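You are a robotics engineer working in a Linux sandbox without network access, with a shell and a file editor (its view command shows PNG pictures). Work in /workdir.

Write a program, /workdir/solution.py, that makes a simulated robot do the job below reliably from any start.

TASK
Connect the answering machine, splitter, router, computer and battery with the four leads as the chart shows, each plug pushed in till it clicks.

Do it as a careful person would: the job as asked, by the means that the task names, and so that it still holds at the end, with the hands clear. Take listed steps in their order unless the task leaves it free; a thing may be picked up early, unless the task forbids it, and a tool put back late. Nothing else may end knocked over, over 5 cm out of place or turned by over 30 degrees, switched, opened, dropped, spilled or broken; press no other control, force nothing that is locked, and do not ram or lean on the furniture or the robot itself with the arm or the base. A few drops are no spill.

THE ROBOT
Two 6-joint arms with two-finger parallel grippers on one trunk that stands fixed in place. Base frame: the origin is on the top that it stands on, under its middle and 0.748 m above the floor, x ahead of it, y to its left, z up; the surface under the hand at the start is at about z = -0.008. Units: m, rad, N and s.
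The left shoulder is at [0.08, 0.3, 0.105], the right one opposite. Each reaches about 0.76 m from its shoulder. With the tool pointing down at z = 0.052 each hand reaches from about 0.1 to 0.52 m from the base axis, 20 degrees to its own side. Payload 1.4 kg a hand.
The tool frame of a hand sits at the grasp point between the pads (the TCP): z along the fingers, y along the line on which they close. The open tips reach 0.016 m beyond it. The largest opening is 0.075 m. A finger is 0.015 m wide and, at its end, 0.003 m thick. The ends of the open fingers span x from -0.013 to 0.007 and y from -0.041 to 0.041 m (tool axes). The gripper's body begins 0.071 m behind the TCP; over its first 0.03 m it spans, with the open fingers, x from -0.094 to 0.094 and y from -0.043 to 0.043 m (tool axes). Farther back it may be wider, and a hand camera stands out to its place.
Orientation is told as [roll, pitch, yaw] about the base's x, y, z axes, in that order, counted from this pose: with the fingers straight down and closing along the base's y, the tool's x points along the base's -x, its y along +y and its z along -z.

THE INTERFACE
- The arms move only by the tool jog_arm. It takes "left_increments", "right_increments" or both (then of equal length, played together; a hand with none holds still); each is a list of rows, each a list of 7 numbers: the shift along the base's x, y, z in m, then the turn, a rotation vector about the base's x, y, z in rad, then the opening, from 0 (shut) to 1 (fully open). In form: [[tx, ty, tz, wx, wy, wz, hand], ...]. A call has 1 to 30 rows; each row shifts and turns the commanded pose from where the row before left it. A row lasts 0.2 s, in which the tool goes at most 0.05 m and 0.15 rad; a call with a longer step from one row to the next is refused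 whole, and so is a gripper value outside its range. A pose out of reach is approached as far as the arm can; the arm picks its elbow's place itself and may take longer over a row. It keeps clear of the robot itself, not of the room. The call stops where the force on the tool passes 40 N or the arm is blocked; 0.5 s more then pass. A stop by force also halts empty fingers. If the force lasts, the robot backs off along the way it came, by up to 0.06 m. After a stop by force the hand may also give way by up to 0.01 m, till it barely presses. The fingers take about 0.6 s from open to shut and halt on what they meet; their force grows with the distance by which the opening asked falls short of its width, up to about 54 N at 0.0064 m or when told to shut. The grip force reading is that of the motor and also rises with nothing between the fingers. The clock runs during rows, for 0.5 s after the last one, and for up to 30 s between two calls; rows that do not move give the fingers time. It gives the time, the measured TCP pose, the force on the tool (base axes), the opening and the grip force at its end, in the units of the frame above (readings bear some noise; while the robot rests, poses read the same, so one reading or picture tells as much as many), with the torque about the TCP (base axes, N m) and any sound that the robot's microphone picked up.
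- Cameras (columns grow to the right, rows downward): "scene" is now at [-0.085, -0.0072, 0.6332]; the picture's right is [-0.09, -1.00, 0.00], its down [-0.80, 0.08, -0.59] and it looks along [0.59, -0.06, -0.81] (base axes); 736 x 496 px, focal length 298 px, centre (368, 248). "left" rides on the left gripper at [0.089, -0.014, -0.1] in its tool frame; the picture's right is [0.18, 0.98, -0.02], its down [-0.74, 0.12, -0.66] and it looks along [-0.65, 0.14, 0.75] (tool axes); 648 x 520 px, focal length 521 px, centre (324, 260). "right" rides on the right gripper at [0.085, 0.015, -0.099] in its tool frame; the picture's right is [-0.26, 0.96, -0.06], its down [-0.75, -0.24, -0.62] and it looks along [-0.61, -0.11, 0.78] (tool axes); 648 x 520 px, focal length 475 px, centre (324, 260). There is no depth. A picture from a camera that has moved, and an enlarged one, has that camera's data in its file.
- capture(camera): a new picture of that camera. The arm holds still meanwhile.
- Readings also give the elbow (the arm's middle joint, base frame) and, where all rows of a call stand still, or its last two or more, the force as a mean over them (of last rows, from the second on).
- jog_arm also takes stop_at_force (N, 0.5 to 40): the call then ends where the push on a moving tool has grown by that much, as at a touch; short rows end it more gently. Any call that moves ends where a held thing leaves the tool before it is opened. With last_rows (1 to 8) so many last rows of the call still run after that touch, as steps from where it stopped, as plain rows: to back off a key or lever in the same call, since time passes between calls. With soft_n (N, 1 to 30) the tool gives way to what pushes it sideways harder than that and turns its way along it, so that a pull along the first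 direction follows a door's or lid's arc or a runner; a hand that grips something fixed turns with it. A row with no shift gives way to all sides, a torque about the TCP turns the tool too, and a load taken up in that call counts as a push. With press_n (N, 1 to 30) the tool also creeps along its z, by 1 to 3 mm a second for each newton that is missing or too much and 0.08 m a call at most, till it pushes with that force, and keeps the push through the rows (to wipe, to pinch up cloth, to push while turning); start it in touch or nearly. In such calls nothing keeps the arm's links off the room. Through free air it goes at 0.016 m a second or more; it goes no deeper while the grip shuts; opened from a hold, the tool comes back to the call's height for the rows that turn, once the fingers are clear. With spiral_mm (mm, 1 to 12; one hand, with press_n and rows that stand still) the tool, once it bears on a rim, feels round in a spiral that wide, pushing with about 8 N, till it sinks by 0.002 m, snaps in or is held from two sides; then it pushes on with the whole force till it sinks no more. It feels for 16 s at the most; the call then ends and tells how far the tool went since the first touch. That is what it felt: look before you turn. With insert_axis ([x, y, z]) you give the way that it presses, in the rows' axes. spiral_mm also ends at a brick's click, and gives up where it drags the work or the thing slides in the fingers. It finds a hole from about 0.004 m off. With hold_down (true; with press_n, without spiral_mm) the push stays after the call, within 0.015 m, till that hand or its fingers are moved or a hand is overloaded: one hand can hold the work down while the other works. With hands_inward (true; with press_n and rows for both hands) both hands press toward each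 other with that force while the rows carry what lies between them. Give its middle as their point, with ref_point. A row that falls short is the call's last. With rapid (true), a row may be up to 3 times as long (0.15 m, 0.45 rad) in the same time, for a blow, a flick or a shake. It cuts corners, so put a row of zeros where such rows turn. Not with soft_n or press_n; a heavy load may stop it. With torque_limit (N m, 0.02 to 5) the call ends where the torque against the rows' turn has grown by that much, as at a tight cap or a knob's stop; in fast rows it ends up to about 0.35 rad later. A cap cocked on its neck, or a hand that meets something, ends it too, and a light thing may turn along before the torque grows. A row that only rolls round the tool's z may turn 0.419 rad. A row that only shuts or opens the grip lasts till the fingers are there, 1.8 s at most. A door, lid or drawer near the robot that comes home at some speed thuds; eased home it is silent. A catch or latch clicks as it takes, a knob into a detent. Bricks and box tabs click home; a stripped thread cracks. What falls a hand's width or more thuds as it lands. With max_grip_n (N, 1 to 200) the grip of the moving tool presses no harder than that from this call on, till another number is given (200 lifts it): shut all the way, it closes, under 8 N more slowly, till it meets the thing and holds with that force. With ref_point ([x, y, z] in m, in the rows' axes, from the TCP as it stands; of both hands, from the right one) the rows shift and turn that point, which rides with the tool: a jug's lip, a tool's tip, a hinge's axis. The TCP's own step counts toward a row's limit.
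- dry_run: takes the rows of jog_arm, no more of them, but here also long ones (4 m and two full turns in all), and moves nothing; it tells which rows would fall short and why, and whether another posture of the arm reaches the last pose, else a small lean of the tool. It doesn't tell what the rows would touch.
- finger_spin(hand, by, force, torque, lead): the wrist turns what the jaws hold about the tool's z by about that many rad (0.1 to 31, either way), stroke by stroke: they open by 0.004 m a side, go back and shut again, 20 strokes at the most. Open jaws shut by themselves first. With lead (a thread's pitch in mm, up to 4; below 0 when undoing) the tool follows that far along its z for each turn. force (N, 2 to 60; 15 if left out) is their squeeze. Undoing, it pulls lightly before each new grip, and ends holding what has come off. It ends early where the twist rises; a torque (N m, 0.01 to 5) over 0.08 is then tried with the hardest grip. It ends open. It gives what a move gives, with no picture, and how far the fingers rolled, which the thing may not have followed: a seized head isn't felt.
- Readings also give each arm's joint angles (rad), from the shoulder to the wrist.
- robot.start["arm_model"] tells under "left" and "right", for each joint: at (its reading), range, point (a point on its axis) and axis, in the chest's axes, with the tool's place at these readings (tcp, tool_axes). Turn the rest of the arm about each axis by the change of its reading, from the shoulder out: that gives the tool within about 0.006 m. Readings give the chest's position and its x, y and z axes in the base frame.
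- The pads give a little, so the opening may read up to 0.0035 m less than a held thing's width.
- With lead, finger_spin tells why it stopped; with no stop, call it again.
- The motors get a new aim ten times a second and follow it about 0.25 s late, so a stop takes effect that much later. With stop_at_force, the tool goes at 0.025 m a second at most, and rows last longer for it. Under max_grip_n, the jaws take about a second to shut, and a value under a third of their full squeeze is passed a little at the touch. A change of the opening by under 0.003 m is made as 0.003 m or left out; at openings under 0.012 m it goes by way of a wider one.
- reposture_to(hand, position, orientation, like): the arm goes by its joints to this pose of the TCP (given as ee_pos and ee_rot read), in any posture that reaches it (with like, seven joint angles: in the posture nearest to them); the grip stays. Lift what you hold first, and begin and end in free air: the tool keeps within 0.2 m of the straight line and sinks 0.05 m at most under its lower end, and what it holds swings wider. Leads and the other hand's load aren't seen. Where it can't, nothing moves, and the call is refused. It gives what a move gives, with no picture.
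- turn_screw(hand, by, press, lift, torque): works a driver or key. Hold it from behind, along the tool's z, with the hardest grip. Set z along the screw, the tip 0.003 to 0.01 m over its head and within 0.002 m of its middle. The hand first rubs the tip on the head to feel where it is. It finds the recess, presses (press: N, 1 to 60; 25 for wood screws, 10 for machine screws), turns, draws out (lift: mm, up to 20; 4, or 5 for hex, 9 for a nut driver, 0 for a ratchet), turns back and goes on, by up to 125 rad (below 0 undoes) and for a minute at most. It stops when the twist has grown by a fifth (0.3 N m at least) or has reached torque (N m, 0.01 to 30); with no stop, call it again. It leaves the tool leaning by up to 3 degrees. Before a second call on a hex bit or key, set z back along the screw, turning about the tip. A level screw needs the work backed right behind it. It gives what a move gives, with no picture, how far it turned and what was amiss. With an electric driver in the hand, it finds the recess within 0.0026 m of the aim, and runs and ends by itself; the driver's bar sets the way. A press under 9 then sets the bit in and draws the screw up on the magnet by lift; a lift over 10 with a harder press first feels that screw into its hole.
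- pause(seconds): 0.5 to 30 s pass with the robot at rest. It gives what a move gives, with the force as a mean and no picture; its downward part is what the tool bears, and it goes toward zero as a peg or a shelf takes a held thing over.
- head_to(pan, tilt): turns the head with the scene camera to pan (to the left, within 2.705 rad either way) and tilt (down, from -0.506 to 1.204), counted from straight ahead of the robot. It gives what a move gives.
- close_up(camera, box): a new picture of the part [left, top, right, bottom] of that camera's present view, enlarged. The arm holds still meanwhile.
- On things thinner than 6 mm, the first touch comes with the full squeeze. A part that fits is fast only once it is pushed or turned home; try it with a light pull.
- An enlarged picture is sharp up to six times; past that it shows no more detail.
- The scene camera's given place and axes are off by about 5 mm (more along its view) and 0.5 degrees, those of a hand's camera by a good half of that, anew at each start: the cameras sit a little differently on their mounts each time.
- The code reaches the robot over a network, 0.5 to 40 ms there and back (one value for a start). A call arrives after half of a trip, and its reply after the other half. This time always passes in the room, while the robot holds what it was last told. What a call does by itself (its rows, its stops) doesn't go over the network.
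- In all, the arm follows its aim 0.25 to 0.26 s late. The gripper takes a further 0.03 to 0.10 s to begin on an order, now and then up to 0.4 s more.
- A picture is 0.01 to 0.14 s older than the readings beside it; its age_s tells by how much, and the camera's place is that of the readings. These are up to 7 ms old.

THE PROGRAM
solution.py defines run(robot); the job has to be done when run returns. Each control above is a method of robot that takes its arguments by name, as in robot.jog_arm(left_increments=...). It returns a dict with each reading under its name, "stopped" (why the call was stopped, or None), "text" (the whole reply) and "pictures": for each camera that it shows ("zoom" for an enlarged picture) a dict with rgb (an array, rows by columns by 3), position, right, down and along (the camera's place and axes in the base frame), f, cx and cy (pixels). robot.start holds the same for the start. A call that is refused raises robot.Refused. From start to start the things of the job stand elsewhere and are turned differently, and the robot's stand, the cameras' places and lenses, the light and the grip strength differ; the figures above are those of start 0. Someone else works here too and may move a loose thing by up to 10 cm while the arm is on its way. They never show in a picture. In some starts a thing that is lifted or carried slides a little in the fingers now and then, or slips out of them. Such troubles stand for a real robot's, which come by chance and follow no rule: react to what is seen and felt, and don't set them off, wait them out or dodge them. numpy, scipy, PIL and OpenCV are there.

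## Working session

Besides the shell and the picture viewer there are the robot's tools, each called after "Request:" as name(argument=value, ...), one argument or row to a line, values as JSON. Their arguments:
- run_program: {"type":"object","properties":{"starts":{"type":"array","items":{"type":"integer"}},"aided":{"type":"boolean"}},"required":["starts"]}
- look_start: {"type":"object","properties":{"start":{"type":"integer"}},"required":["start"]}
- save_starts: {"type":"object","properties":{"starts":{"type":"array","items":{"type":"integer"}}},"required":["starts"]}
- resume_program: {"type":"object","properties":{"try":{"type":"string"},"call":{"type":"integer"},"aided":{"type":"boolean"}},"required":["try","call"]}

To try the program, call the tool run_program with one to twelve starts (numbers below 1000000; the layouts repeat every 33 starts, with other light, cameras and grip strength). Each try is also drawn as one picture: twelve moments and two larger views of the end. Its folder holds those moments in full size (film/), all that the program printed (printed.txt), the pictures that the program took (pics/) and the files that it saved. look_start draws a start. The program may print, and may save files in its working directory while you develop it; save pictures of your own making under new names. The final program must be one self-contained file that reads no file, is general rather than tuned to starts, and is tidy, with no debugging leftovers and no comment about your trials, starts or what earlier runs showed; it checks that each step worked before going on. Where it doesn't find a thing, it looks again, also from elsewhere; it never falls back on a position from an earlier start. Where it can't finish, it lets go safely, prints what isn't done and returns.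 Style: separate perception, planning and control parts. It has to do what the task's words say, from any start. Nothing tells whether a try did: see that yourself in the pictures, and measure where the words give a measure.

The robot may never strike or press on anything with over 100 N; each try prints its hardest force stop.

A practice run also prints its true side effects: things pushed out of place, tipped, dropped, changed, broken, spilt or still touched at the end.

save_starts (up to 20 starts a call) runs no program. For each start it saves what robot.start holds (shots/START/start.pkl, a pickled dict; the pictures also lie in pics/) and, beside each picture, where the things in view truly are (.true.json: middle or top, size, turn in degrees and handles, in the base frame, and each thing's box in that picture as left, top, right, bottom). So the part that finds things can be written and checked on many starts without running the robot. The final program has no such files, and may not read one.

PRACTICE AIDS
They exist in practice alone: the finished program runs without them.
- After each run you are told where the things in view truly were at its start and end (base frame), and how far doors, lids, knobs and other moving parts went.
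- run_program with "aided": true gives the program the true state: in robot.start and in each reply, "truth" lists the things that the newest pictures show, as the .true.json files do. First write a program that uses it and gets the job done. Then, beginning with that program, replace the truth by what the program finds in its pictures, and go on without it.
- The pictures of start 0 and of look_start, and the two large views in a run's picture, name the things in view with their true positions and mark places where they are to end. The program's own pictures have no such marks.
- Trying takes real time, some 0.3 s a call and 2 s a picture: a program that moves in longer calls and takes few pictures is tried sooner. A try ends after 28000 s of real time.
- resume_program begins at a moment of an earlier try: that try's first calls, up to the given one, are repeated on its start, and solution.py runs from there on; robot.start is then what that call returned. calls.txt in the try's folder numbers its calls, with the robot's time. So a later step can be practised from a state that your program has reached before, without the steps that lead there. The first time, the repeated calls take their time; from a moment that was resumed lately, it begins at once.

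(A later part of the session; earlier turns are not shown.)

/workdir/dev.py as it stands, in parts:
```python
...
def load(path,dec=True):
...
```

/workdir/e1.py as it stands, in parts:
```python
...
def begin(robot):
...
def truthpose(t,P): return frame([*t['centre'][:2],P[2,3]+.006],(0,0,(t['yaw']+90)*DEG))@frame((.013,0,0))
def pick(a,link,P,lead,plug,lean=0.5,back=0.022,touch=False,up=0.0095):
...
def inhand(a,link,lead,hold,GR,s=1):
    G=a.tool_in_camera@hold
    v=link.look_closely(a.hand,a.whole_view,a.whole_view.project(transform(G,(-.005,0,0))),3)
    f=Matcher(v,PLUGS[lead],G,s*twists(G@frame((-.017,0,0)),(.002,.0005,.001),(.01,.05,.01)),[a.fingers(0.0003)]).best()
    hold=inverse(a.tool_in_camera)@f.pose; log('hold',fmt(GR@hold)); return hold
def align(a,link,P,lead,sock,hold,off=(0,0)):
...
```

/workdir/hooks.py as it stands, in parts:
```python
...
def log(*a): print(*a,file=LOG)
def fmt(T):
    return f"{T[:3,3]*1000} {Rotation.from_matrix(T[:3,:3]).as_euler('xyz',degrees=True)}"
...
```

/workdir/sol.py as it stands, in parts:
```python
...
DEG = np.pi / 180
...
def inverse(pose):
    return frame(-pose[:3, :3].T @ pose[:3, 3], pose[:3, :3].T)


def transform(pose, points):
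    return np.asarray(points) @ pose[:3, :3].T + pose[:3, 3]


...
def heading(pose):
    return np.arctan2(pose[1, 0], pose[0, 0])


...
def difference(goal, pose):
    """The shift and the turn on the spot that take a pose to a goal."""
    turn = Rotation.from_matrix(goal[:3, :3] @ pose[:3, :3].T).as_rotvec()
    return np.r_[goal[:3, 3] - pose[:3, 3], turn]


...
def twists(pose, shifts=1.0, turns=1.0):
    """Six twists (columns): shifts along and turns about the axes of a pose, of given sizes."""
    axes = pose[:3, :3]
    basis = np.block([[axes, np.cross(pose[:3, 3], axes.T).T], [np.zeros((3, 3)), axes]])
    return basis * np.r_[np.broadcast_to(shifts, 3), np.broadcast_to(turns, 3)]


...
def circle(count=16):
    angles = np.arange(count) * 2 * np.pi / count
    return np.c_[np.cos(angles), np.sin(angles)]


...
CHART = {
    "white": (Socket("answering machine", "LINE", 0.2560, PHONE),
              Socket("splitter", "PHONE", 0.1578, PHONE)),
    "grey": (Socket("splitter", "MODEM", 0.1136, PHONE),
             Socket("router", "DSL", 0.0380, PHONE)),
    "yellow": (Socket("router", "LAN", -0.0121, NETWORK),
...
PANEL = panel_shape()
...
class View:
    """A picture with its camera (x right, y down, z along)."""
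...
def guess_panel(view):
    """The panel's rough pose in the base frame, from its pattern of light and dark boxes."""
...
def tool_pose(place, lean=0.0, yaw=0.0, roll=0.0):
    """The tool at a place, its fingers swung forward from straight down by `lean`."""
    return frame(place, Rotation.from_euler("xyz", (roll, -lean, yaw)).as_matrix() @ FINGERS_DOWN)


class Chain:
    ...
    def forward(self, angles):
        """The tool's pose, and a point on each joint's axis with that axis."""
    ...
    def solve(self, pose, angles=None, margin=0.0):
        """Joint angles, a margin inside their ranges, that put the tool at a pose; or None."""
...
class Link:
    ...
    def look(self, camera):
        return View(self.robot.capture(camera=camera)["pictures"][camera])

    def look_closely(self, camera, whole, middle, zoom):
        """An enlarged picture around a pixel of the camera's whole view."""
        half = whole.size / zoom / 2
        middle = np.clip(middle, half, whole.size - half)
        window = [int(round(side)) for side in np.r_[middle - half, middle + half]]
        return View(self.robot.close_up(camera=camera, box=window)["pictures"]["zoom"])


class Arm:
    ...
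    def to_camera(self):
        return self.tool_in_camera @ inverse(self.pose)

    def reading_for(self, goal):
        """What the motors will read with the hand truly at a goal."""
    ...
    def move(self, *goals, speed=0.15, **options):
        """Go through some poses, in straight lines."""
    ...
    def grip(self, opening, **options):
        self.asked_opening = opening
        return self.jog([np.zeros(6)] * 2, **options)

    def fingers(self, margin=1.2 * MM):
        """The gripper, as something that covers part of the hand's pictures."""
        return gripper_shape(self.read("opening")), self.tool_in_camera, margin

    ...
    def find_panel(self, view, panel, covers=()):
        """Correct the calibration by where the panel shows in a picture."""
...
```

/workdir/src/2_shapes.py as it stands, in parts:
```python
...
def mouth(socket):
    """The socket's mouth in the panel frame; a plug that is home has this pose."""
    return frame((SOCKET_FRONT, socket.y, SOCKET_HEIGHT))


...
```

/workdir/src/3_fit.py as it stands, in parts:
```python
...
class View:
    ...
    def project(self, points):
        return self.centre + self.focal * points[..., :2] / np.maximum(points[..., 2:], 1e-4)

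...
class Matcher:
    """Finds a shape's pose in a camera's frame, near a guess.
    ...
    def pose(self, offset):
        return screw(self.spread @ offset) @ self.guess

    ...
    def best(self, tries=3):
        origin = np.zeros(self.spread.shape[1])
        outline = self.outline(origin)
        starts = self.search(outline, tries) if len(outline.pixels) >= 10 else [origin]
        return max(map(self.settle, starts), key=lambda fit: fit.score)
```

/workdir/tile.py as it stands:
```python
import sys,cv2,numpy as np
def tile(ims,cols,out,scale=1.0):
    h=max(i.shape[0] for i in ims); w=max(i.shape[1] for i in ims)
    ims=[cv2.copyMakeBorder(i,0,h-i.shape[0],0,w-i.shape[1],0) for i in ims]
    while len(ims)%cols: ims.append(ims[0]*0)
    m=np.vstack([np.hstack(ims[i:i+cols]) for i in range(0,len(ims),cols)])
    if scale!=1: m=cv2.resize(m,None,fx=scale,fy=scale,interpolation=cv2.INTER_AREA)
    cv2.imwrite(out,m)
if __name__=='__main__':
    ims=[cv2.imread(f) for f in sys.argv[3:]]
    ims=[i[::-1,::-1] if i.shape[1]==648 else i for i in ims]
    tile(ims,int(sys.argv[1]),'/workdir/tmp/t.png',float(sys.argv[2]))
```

```bash
cd /workdir && cat >> e1.py <<'E'
K=np.array([80,80,80,10,10,10.])
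def aim_for(a,reading,force,point):
    q=a.chain.solve(reading,a.angles); T,p,ax=a.chain.forward(q)
    tau=np.cross(ax,transform(T,point)-p)@force
    return a.chain.forward(q+tau/K)[0]
def seen(a,link,P,lead,sock,hold,GR):
    M=P@mouth(sock)
    v=link.look(a.hand); G=a.to_camera@P
    f=Matcher(v,PANEL,G,twists(a.tool_in_camera,.003,.02),[a.fingers(),(PLUGS[lead],a.tool_in_camera@hold,0.001)]).best()
    h2=inhand(a,link,lead,hold,GR)
    log('   read',fmt(inverse(M)@a.pose@hold),'seen',fmt(inverse(f.pose@mouth(sock))@a.tool_in_camera@hold),'plug',fmt(inverse(f.pose@mouth(sock))@a.tool_in_camera@h2))
E
cat > solution.py <<'E'
import sys; sys.path.insert(0,'/workdir')
from e1 import *
def run(robot):
    rec,link,arms,P,truth=begin(robot)
    a=arms['left']; lead='grey'; sock=CHART[lead][0]
    a.move(a.mid,P@tool_pose((-0.1,0.14,0.08),0.4)); a.jog([np.zeros(6)]); a.find_panel(link.look('left'),P)
    t=[t for t in truth if t['name']=='grey phone plug'][0]
    hold,GR=pick(a,link,P,lead,truthpose(t,P),up=0.011)
    M=align(a,link,P,lead,sock,hold)
    hold=inhand(a,link,lead,hold,GR)
    goal=a.reading_for(M@inverse(hold)); ax=M[:3,0]; cmd=a.pose_read
    for F in [0,2,4,6,8,11,14,17,20,23,26,29,20,10,0]:
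        new=aim_for(a,goal,F*ax,hold[:3,3]); step=difference(new,cmd); cmd=new
        r=a.jog([step/3]*3+[np.zeros(6)]*3)
        log('   F',F,'torque',r['left_wrist_torque'],r.get('left_mean force'))
        seen(a,link,P,lead,sock,hold,GR)
        if r['stopped']: log(r['text']); break
    a.grip(0.025); link.look('left')
E
```

```text
(no output)
```

Request:
run_program(
  starts=[0],
  aided=true,
)

```text
start 0: the program ran to its end; ended at 67 s after 74 calls; force stops 0; side effects: the hand isn't clear of line grey lead a; picture: runs/010_start0/film.png
truly, at the start (base frame, m): white phone lead middle [0.171, 0.247, -0.004]; white phone plug middle [0.241, 0.251, -0.002], turned -139.0 degrees; white phone plug middle [0.239, 0.131, -0.001], turned -134.0 degrees; grey phone lead middle [0.218, 0.136, -0.005]; grey phone plug middle [0.319, 0.178, -0.002], turned -101.0 degrees; grey phone plug middle [0.297, 0.06, -0.002], turned -101.0 degrees; yellow network lead middle [0.251, -0.025, -0.005]; yellow network plug middle [0.355, 0.01, -0.002], turned -104.0 degrees; yellow network plug middle [0.325, -0.106, -0.002], turned -104.0 degrees; black power lead middle [0.224, -0.301, -0.005]; black power plug middle [0.325, -0.202, -0.002], turned -61.0 degrees; black power plug middle [0.299, -0.37, -0.002], turned -87.0 degrees; wiring chart middle [0.669, 0.009, 0.16], turned -86.0 degrees
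truly, at the end (base frame, m): white phone lead middle [0.177, 0.247, -0.005]; white phone plug middle [0.241, 0.251, -0.002], turned -139.0 degrees; white phone plug middle [0.257, 0.141, -0.001], turned -125.0 degrees; grey phone lead middle [0.261, 0.133, 0.005]; grey phone plug middle [0.399, 0.168, 0.038], turned -86.0 degrees; grey phone plug middle [0.297, 0.06, -0.002], turned -103.0 degrees; yellow network lead middle [0.251, -0.025, -0.005]; yellow network plug middle [0.355, 0.01, -0.002], turned -104.0 degrees; yellow network plug middle [0.325, -0.106, -0.002], turned -104.0 degrees; black power lead middle [0.224, -0.301, -0.005]; black power plug middle [0.325, -0.202, -0.002], turned -61.0 degrees; black power plug middle [0.299, -0.37, -0.002], turned -87.0 degrees; wiring chart middle [0.669, 0.009, 0.16], turned -86.0 degrees
```

```bash
cd /workdir && grep -v '^  fit' runs/010_start0/log.txt | sed -n '/#44/,$p' | cut -c1-260
```

```text
(no output)
```

```bash
cd /workdir && grep -v '^  fit' runs/010_start0/log.txt | tail -48 | cut -c1-260
```

```text
hold [1.4 0.2 0.1] [ 0.1 -0.2  0.1]
   read [-0.7  1.1  1.5] [ 0.3 -0.1  0.4] seen [-3.7 -0.1  0.2] [ 0.3  0.6 -0.1] plug [-4.3 -0.2  0.5] [ 0.4  0.7 -0.2]
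 #58 56.1 l d[15.2  0.2 14.5] [390.  162.5  51.4] [ -0.  -29.1   4.8] F [-14.9  -1.6   0.8] op 11.9 54.2  {'heard': 'snap'}
   F 14 torque [0.02, -0.05, 0.08] [-15.37, -1.09, 0.22]
hold [ 2.2  0.5 -0.3] [ 0.2 -0.   0.3]
   read [3.5 1.4 1.7] [ 0.  -0.7  0.7] seen [-0.  -0.1  0.1] [-0.   0.1  0.1] plug [ 0.2 -0.  -0.1] [0.1 0.4 0.2]
 #61 58.4 l d[14.2  0.8 15.5] [390.6 162.7  51.8] [ -0.1 -29.3   5. ] F [-15.7  -2.    0.9] op 11.9 54.6  
   F 17 torque [0.04, 0.21, 0.04] [-16.07, -1.66, 0.21]
hold [ 2.2  0.5 -0.3] [ 0.2 -0.   0.3]
   read [4.2 1.6 2.2] [-0.  -1.   0.9] seen [-0.  -0.1  0.1] [-0.   0.   0.1] plug [ 0.2 -0.1 -0.1] [0.1 0.3 0.2]
 #64 60.7 l d[13.2  1.4 16.4] [391.5 163.   51.7] [  0.2 -29.6   5. ] F [-18.9   0.   -0.4] op 11.9 54.3  
   F 20 torque [-0.08, 0.16, 0.03] [-19.12, -0.09, 0.63]
hold [ 2.2  0.4 -0.3] [ 0.2 -0.   0.3]
   read [5.1 2.  2.3] [ 0.2 -1.2  1. ] seen [-0.  -0.1  0.1] [ 0.2 -0.   0.2] plug [ 0.1 -0.1 -0.1] [0.3 0.2 0.2]
 #67 63.0 l d[12.1  2.  17.2] [392.1 163.3  52.2] [  0.2 -29.7   5.1] F [-20.2  -1.5  -0.5] op 11.9 54.3  
   F 23 torque [-0.08, 0.19, 0.04] [-22.14, -0.28, 0.49]
hold [ 2.2  0.4 -0.3] [ 0.2 -0.   0.3]
   read [5.8 2.3 2.9] [ 0.2 -1.3  1.1] seen [ 0.  -0.1  0.1] [ 0.2 -0.1  0.1] plug [ 0.2 -0.1 -0.1] [0.4 0.2 0.2]
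 #70 65.2 l d[11.   2.6 17.9] [386.5 161.1  50.1] [ -0.4 -28.2   4.8] F [ 0.7  0.3 -2. ] op 11.9 53.9  {'stopped': 'stopped in row 6 (left hand): the arm was blocked; the commanded pose is now the measured one', 'stops so far': 1, 'stopped in row 6 (left hand)
   F 26 torque [0.02, 0.13, 0.02] [-27.39, -1.04, -0.24]
hold [ 2.2  0.5 -0.3] [ 0.2 -0.1  0.3]
   read [-0.3  0.1  0.1] [-0.3  0.2  0.5] seen [-0.3 -0.1  0.2] [-0.4  0.4  0.4] plug [-0.1 -0.  -0. ] [-0.3  0.6  0.5]
time_s: 65.2
left_ee_pos: [0.3892, 0.1609, 0.0569]
left_ee_rot: [-0.08, -0.545, 0.183]
left_force: [0.7, 0.3, -2.0]
left_mean force: [-27.39, -1.04, -0.24]
left_wrist_torque: [0.02, 0.13, 0.02]
left_opening: 0.0119
left_finger_force: 53.9
left_joint angles: [0.45, 0.061, 0.0, 2.08, 0.503, 1.813, 0.548]
left_elbow: [0.0931, 0.2841, 0.369]
right_ee_pos: [0.0521, -0.5984, 0.1484]
right_ee_rot: [0.003, -0.496, -1.595]
right_force: [0.6, -0.2, -0.2]
right_mean force: [-0.01, 0.63, -0.88]
right_wrist_torque: [-0.03, -0.01, 0.03]
right_opening: 0.045
right_finger_force: 0.1
right_joint angles: [-1.599, -0.185, 0.0, 1.932, 0.901, 1.566, -0.003]
right_elbow: [0.061, -0.2711, 0.3651]
left joints allow a turn about the tool's z of: [2.793, -1.396]
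chest position: [-0.0002, 0.0001, 0.1051]
chest axes: [[1.0, 0.0, -0.0001], [0.0, 1.0, 0.0], [0.0001, 0.0, 1.0]]
head pan, tilt: [0.002, 1.002]
stops so far: 1
stopped in row 6 (left hand): the arm was blocked; the commanded pose is now the measured one
 #73 66.9 l d[0. 0. 0.] [389.8 162.9  51. ] [ -0. -29.   5.] F [-0.3 -0.4  1.1] op 24.8 0.0  {'stops so far': 1}
```

```bash
cd /workdir && grep -v '^  fit' runs/010_start0/log.txt | grep -v ^hold | tail -66 | head -24 | cut -c1-200; grep -c . runs/010_start0/printed.txt; python3 tile.py 2 1 runs/010_start0/dbg/0{59,60}*.jpg; ls runs/010_start0/film
```

```text
tip [-8.8 -1.1  0.3] [0.  0.2 0.2]
 #34 37.6 l d[ 4.5  1.5 -0.2] [372.1 160.1  49.3] [  0.2 -28.6   3.8] F [-0.1  0.9 -0.3] op 11.9 53.8  
 #35 38.6 l d[0.8 0.2 0.3] [372.8 160.7  49.7] [  0.2 -28.7   3.8] F [-0.5 -0.4 -0.8] op 11.9 53.5  
 #36 39.5 l d[ 0.3 -0.3  0. ] [373.3 160.2  49.8] [ -0.1 -28.5   4.4] F [-1.9  0.5  0.4] op 11.9 54.1  
 #37 40.2 l d[0. 0. 0.] [373.3 160.3  49.8] [ -0.1 -28.5   4.4] F [-1.3  0.4 -0.7] op 11.9 53.9  
tip [-2.9 -0.1  0.1] [-0.2  0.1  0. ]
tip [-2.9 -0.1  0.1] [-0.2  0.1  0. ]
 #40 42.4 l d[13.6  1.4  0.1] [378.7 161.1  50.6] [  0.2 -26.9   3.8] F [-2.5  0.3  2. ] op 11.9 54.4  
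   F 0 torque [0.03, 0.04, -0.01] [-4.85, 1.13, 1.7]
   read [-8.3  0.5  0. ] [ 0.3  1.5 -0.1] seen [-8.6 -0.1  0.4] [ 0.2  1.6 -0.3] plug [-8.6 -0.1  0.4] [ 0.3  1.5 -0.3]
 #43 44.7 l d[12.  -1.2  6.6] [380.5 161.3  50.8] [  0.1 -27.1   3.6] F [-4.7  0.4  1.4] op 11.9 53.9  
   F 2 torque [0.02, 0.09, 0.0] [-4.9, 0.54, 1.73]
   read [-6.4  0.5  0.4] [ 0.2  1.3 -0.4] seen [-7.3 -0.   0.4] [ 0.1  1.5 -0.5] plug [-7.4  0.1  0.2] [-0.2  1.9 -0.3]
 #46 47.0 l d[11.7 -1.   7.2] [381.6 161.1  51.1] [  0.1 -27.5   4.1] F [-4.1 -1.1  1.6] op 11.9 53.6  
   F 4 torque [0.01, 0.13, -0.02] [-4.93, 0.03, 1.54]
   read [-5.2  0.4  0.8] [0.1 0.8 0.1] seen [-6.2 -0.1  0.4] [ 0.   1.2 -0.3] plug [-6.1 -0.   0.1] [-0.2  1.6 -0.2]
 #49 49.3 l d[11.5 -0.8  7.8] [382.5 161.4  51. ] [  0.  -27.7   4.3] F [-7.   1.3  0. ] op 11.9 53.8  
   F 6 torque [-0.06, 0.21, -0.03] [-8.25, 1.15, -0.7]
   read [-4.3  0.7  0.7] [0.1 0.6 0.3] seen [-5.6 -0.1  0.3] [ 0.   1.  -0.2] plug [-5.8 -0.2  0.4] [-0.1  1.1 -0.2]
 #52 51.5 l d[11.1 -0.6  8.3] [384.4 161.7  51.2] [  0.1 -28.1   4.4] F [-7.7  0.5  1.3] op 11.9 54.1  
   F 8 torque [-0.02, 0.2, 0.01] [-7.92, -1.09, 1.21]
   read [-2.3  0.9  1.1] [0.2 0.3 0.4] seen [-4.7 -0.1  0.3] [ 0.1  0.8 -0.1] plug [-4.7 -0.1  0.2] [ 0.1  1.  -0.1]
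 #55 53.8 l d[16.  -0.4 13.4] [385.9 162.   51.4] [  0.3 -28.5   4.4] F [-10.1   0.1  -0.5] op 11.9 53.5  
   F 11 torque [0.04, 0.23, 0.02] [-10.6, -0.85, 0.24]
0
00_0s.png
01_7s.png
02_13s.png
03_21s.png
04_26s.png
05_31s.png
06_36s.png
07_42s.png
08_47s.png
09_59s.png
10_65s.png
11_67s.png
```

View /workdir/tmp/t.png

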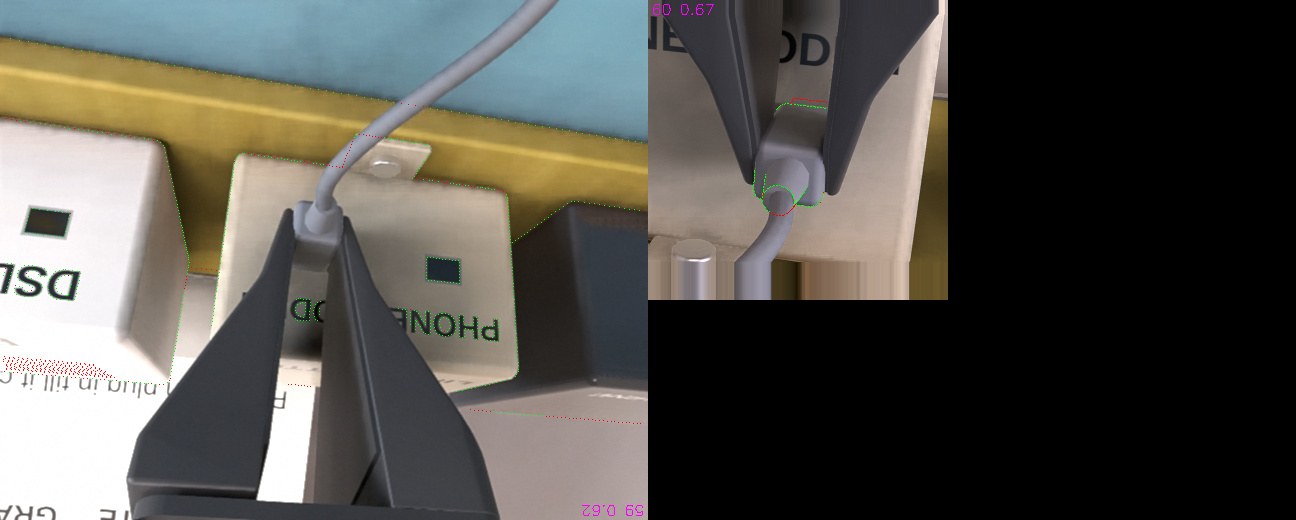

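View /workdir/runs/010_start0/film.png

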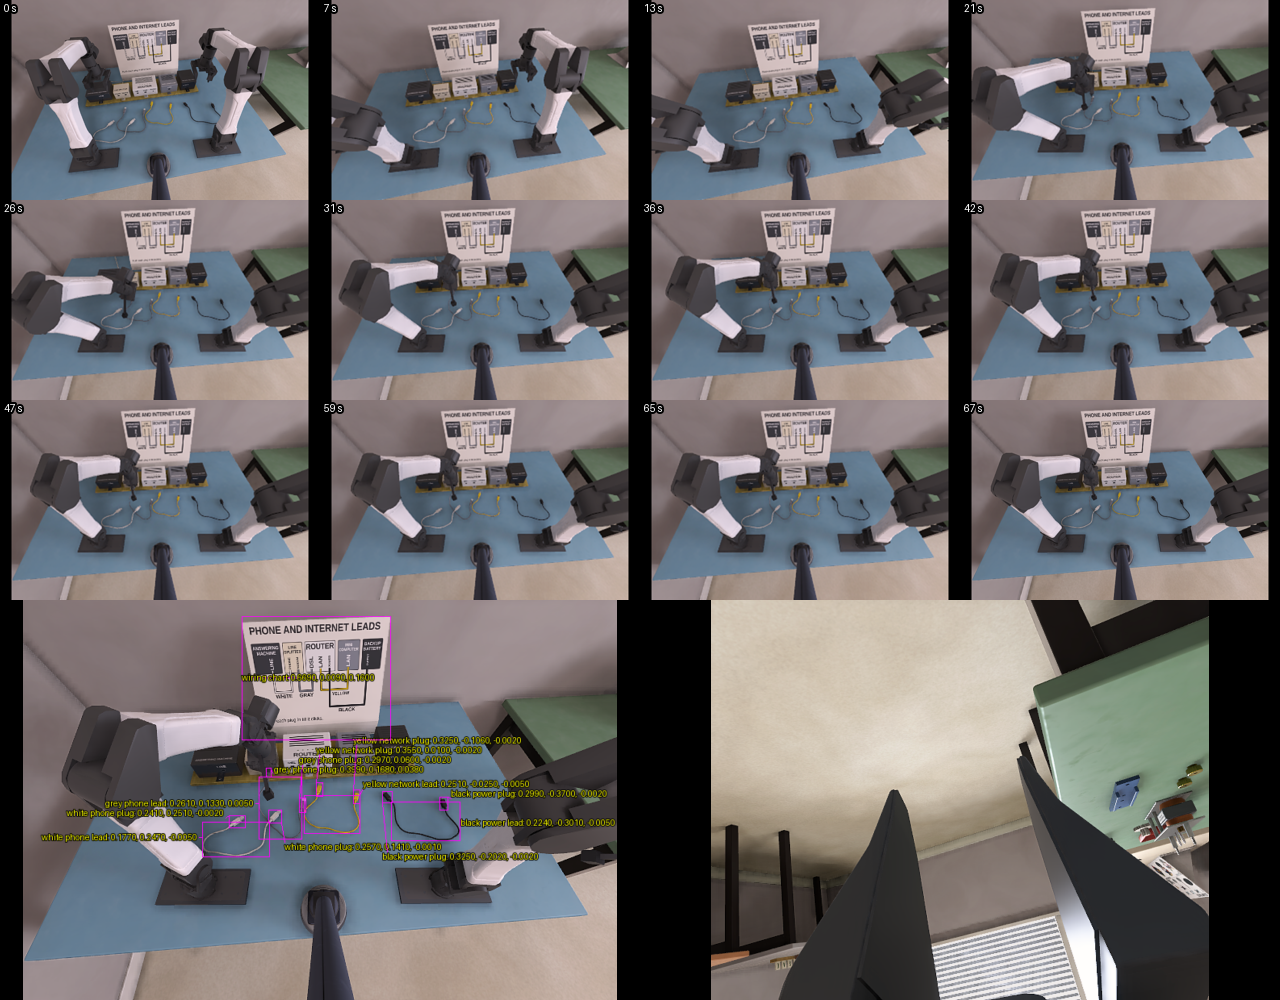

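```bash
cd /workdir && cat > tmp/lay.py <<'E'
import sys; sys.path.insert(0,'/workdir')
from sol import *; import pickle,json,glob
from tile import tile
out={}
for s in range(33):
    st=pickle.load(open(f'shots/{s}/start.pkl','rb')); v=View(st['pictures']['scene'])
    G=inverse(v.stated)@guess_panel(v); f=Matcher(v,PANEL,G,twists(G,0.008,(.01,.01,.02))).best(); P=v.stated@f.pose
    T={}
    for fn in glob.glob(f'shots/{s}/**/*.true.json',recursive=True):
        j=json.load(open(fn)); j=j if isinstance(j,list) else j.get('things',j)
        for t in j: T[(t['name'],tuple(t['centre']))]=t
    out[s]=(P,f.support,list(T.values())); print(s,P[:3,3].round(3),round(heading(P)/DEG),round(f.support,2),len(T),end=' | ')
pickle.dump(out,open('tmp/lay.pkl','wb'))
E
python3 tmp/lay.py
```

```text
0 [ 0.419  0.05  -0.008] 4 0.72 13 | 1 [ 0.41   0.109 -0.002] -6 0.71 13 | 2 [0.415 0.018 0.   ] -3 0.75 13 | 3 [ 0.421  0.008 -0.019] 3 0.71 13 | 4 [ 0.371  0.086 -0.023] 3 0.72 13 | 5 [ 0.399  0.134 -0.012] 3 0.62 12 | 6 [ 0.431 -0.084 -0.009] 6 0.75 13 | 7 [ 0.395 -0.115 -0.005] 3 0.66 13 | 8 [ 0.41  -0.049 -0.009] -3 0.68 13 | 9 [ 0.41   0.147 -0.004] -2 0.78 12 | 10 [ 0.431  0.2   -0.009] -6 0.62 11 | 11 [ 0.417 -0.047 -0.   ] -6 0.64 12 | 12 [ 0.417  0.116 -0.005] 4 0.76 13 | 13 [ 0.405 -0.201 -0.006] 5 0.63 11 | 14 [ 0.4    0.048 -0.017] 0 0.66 12 | 15 [ 0.383 -0.248 -0.005] 6 0.56 12 | 16 [ 0.377 -0.295 -0.008] -4 0.57 12 | 17 [ 0.415  0.156 -0.014] 6 0.7 12 | 18 [ 0.415  0.056 -0.006] -5 0.78 12 | 19 [ 0.417  0.083 -0.009] -1 0.75 13 | 20 [ 0.416  0.113 -0.011] -1 0.76 12 | 21 [ 0.425 -0.083 -0.01 ] 39 0.7 13 | 22 [ 0.387  0.303 -0.003] 6 0.56 11 | 23 [ 0.418 -0.038 -0.002] 2 0.59 13 | 24 [ 0.408  0.063 -0.013] 6 0.74 12 | 25 [ 0.409  0.113 -0.005] -2 0.66 13 | 26 [ 0.406  0.093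 -0.015] 2 0.68 12 | 27 [ 0.403  0.075 -0.013] 6 0.66 13 | 28 [ 0.402 -0.026 -0.017] 1 0.69 13 | 29 [ 0.413 -0.198 -0.014] 4 0.73 12 | 30 [ 0.401  0.076 -0.014] 3 0.79 12 | 31 [ 0.41  -0.189 -0.01 ] 5 0.69 12 | 32 [ 0.405  0.012 -0.014] 4 0.77 12 | 
```

```bash
cd /workdir && cat > tmp/lay2.py <<'E'
import sys; sys.path.insert(0,'/workdir')
from sol import *; import pickle
from tile import tile
out=pickle.load(open('tmp/lay.pkl','rb')); ims=[]
C={'white':(255,255,255),'grey':(255,150,0),'yellow':(0,230,255),'black':(0,0,0)}
def px(p): return (int(200-p[1]*290),int(170-p[0]*290))
for s,(P,_,T) in out.items():
    im=np.full((175,400,3),120,'u1'); im[0]=0; im[:,0]=0
    cv2.line(im,px(transform(P,(0,-.37,0))),px(transform(P,(0,.37,0))),(60,60,60),2)
    for c in((0,0),(.06,.3),(.06,-.3)): cv2.circle(im,px(c),11,(60,60,60),-1)
    for l,ss in CHART.items():
        for k in ss: cv2.circle(im,px(transform(P,(0,k.y,0))),3,C[l],-1)
    for t in T:
        l=t['name'].split()[0]
        if l not in C: continue
        c=np.array(t['centre'][:2])
        if 'plug' in t['name']:
            a=(t['yaw']+90)*DEG; d=np.array([np.cos(a),np.sin(a)])*.025
            cv2.arrowedLine(im,px(c-d),px(c+d),C[l],2,cv2.LINE_AA,tipLength=.35)
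        else: cv2.circle(im,px(c),2,C[l],1)
    cv2.putText(im,str(s),(3,14),0,.5,(0,0,255)); ims.append(im)
tile(ims,4,'tmp/t.png')
E
python3 tmp/lay2.py
```

```text
(no output)
```

View /workdir/tmp/t.png

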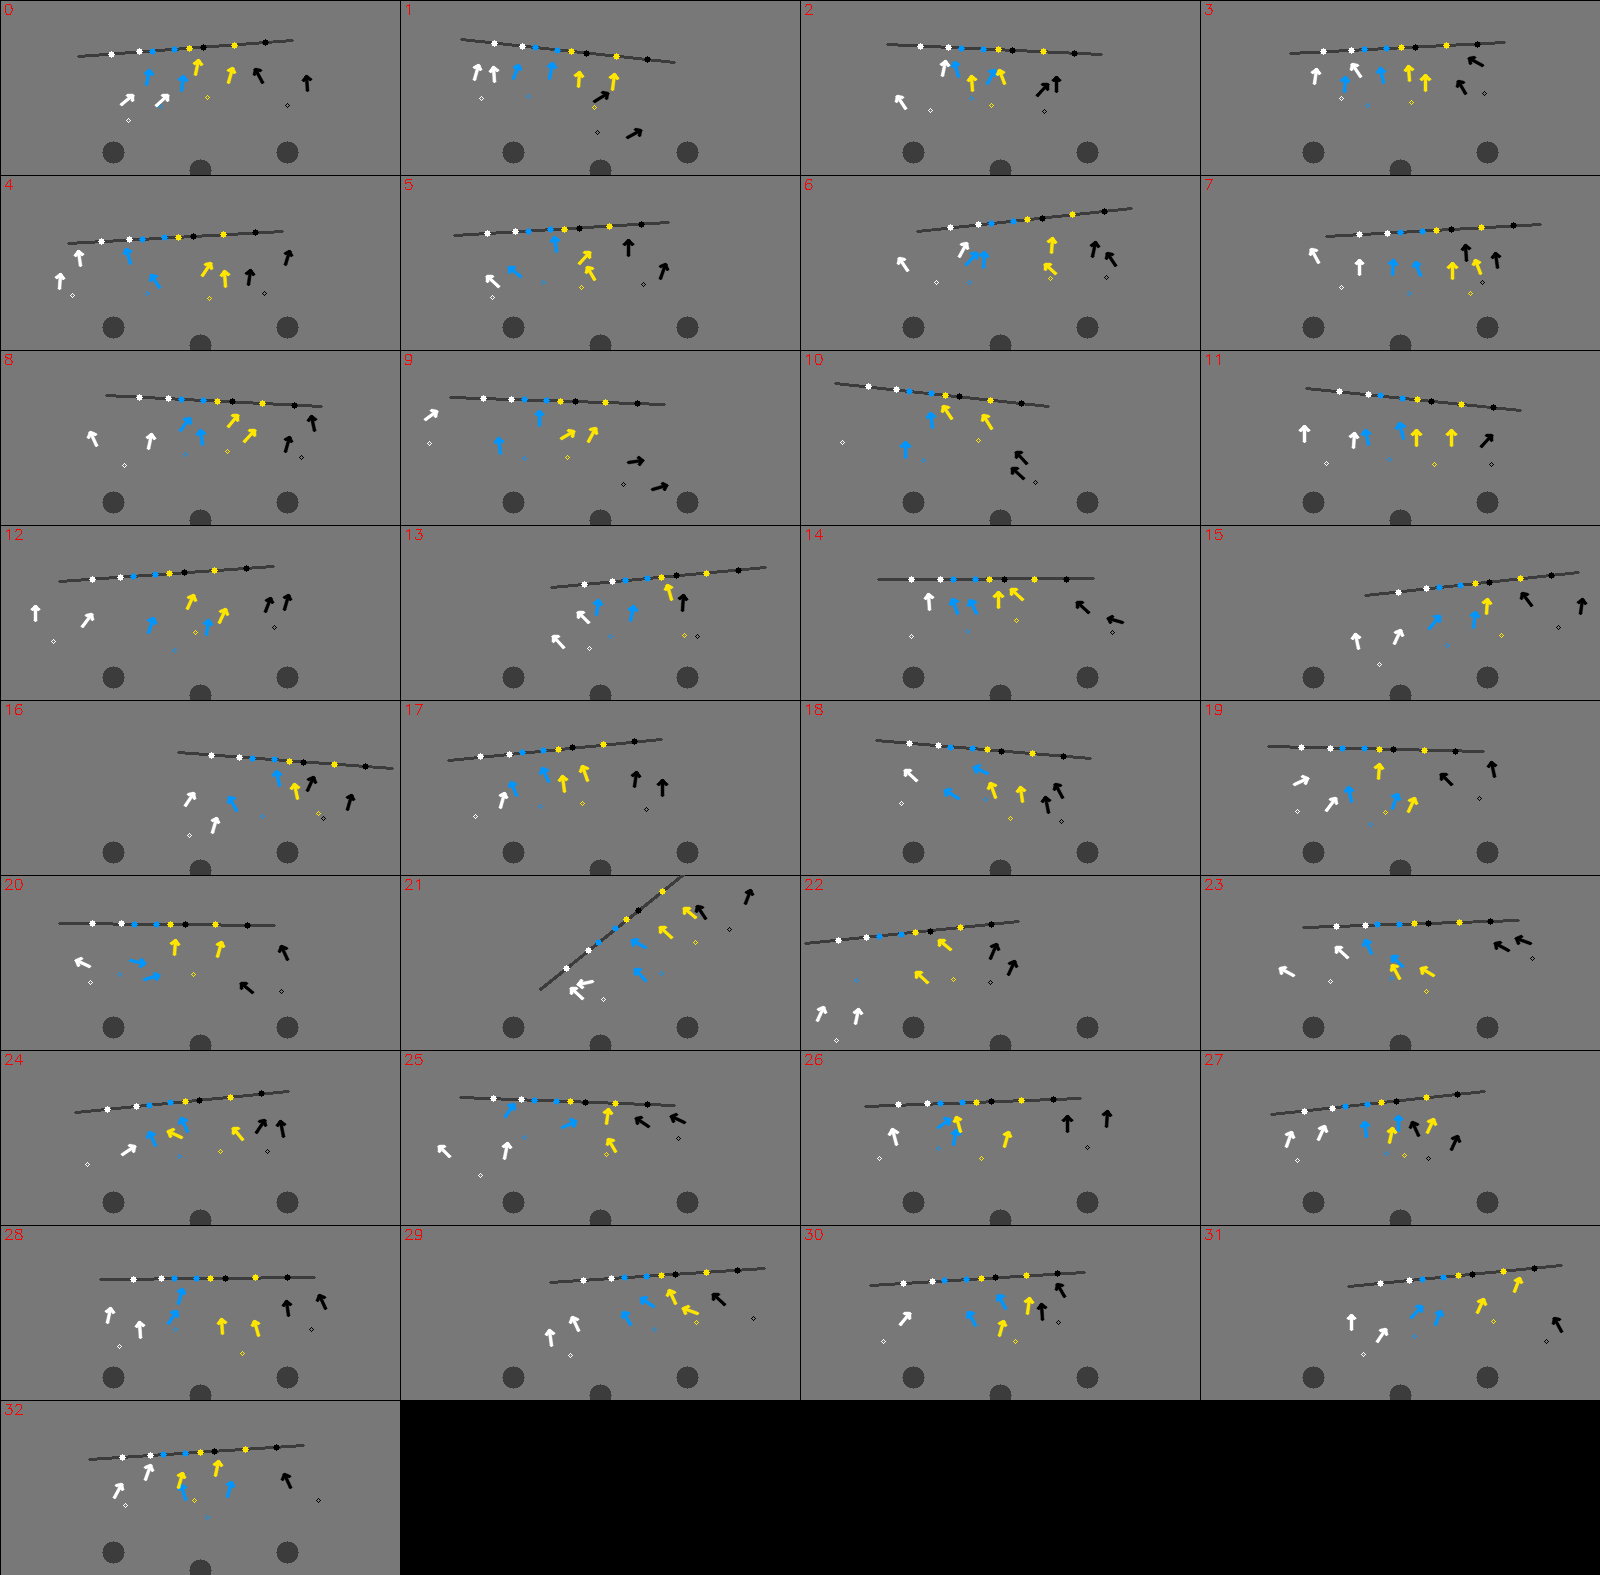

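```bash
cd /workdir && cat > solution.py <<'E'
import sys; sys.path.insert(0,'/workdir')
from e1 import *
def run(robot):
    rec,link,arms,P,truth=begin(robot)
    v=link.look('scene')
    for x in (-0.07,-0.24):
      for y in (-0.33,0,0.33):
        link.look_closely('scene',v,v.project(transform(inverse(v.stated)@P,(x,y,0))),3.6)
E
```

```text
(no output)
```

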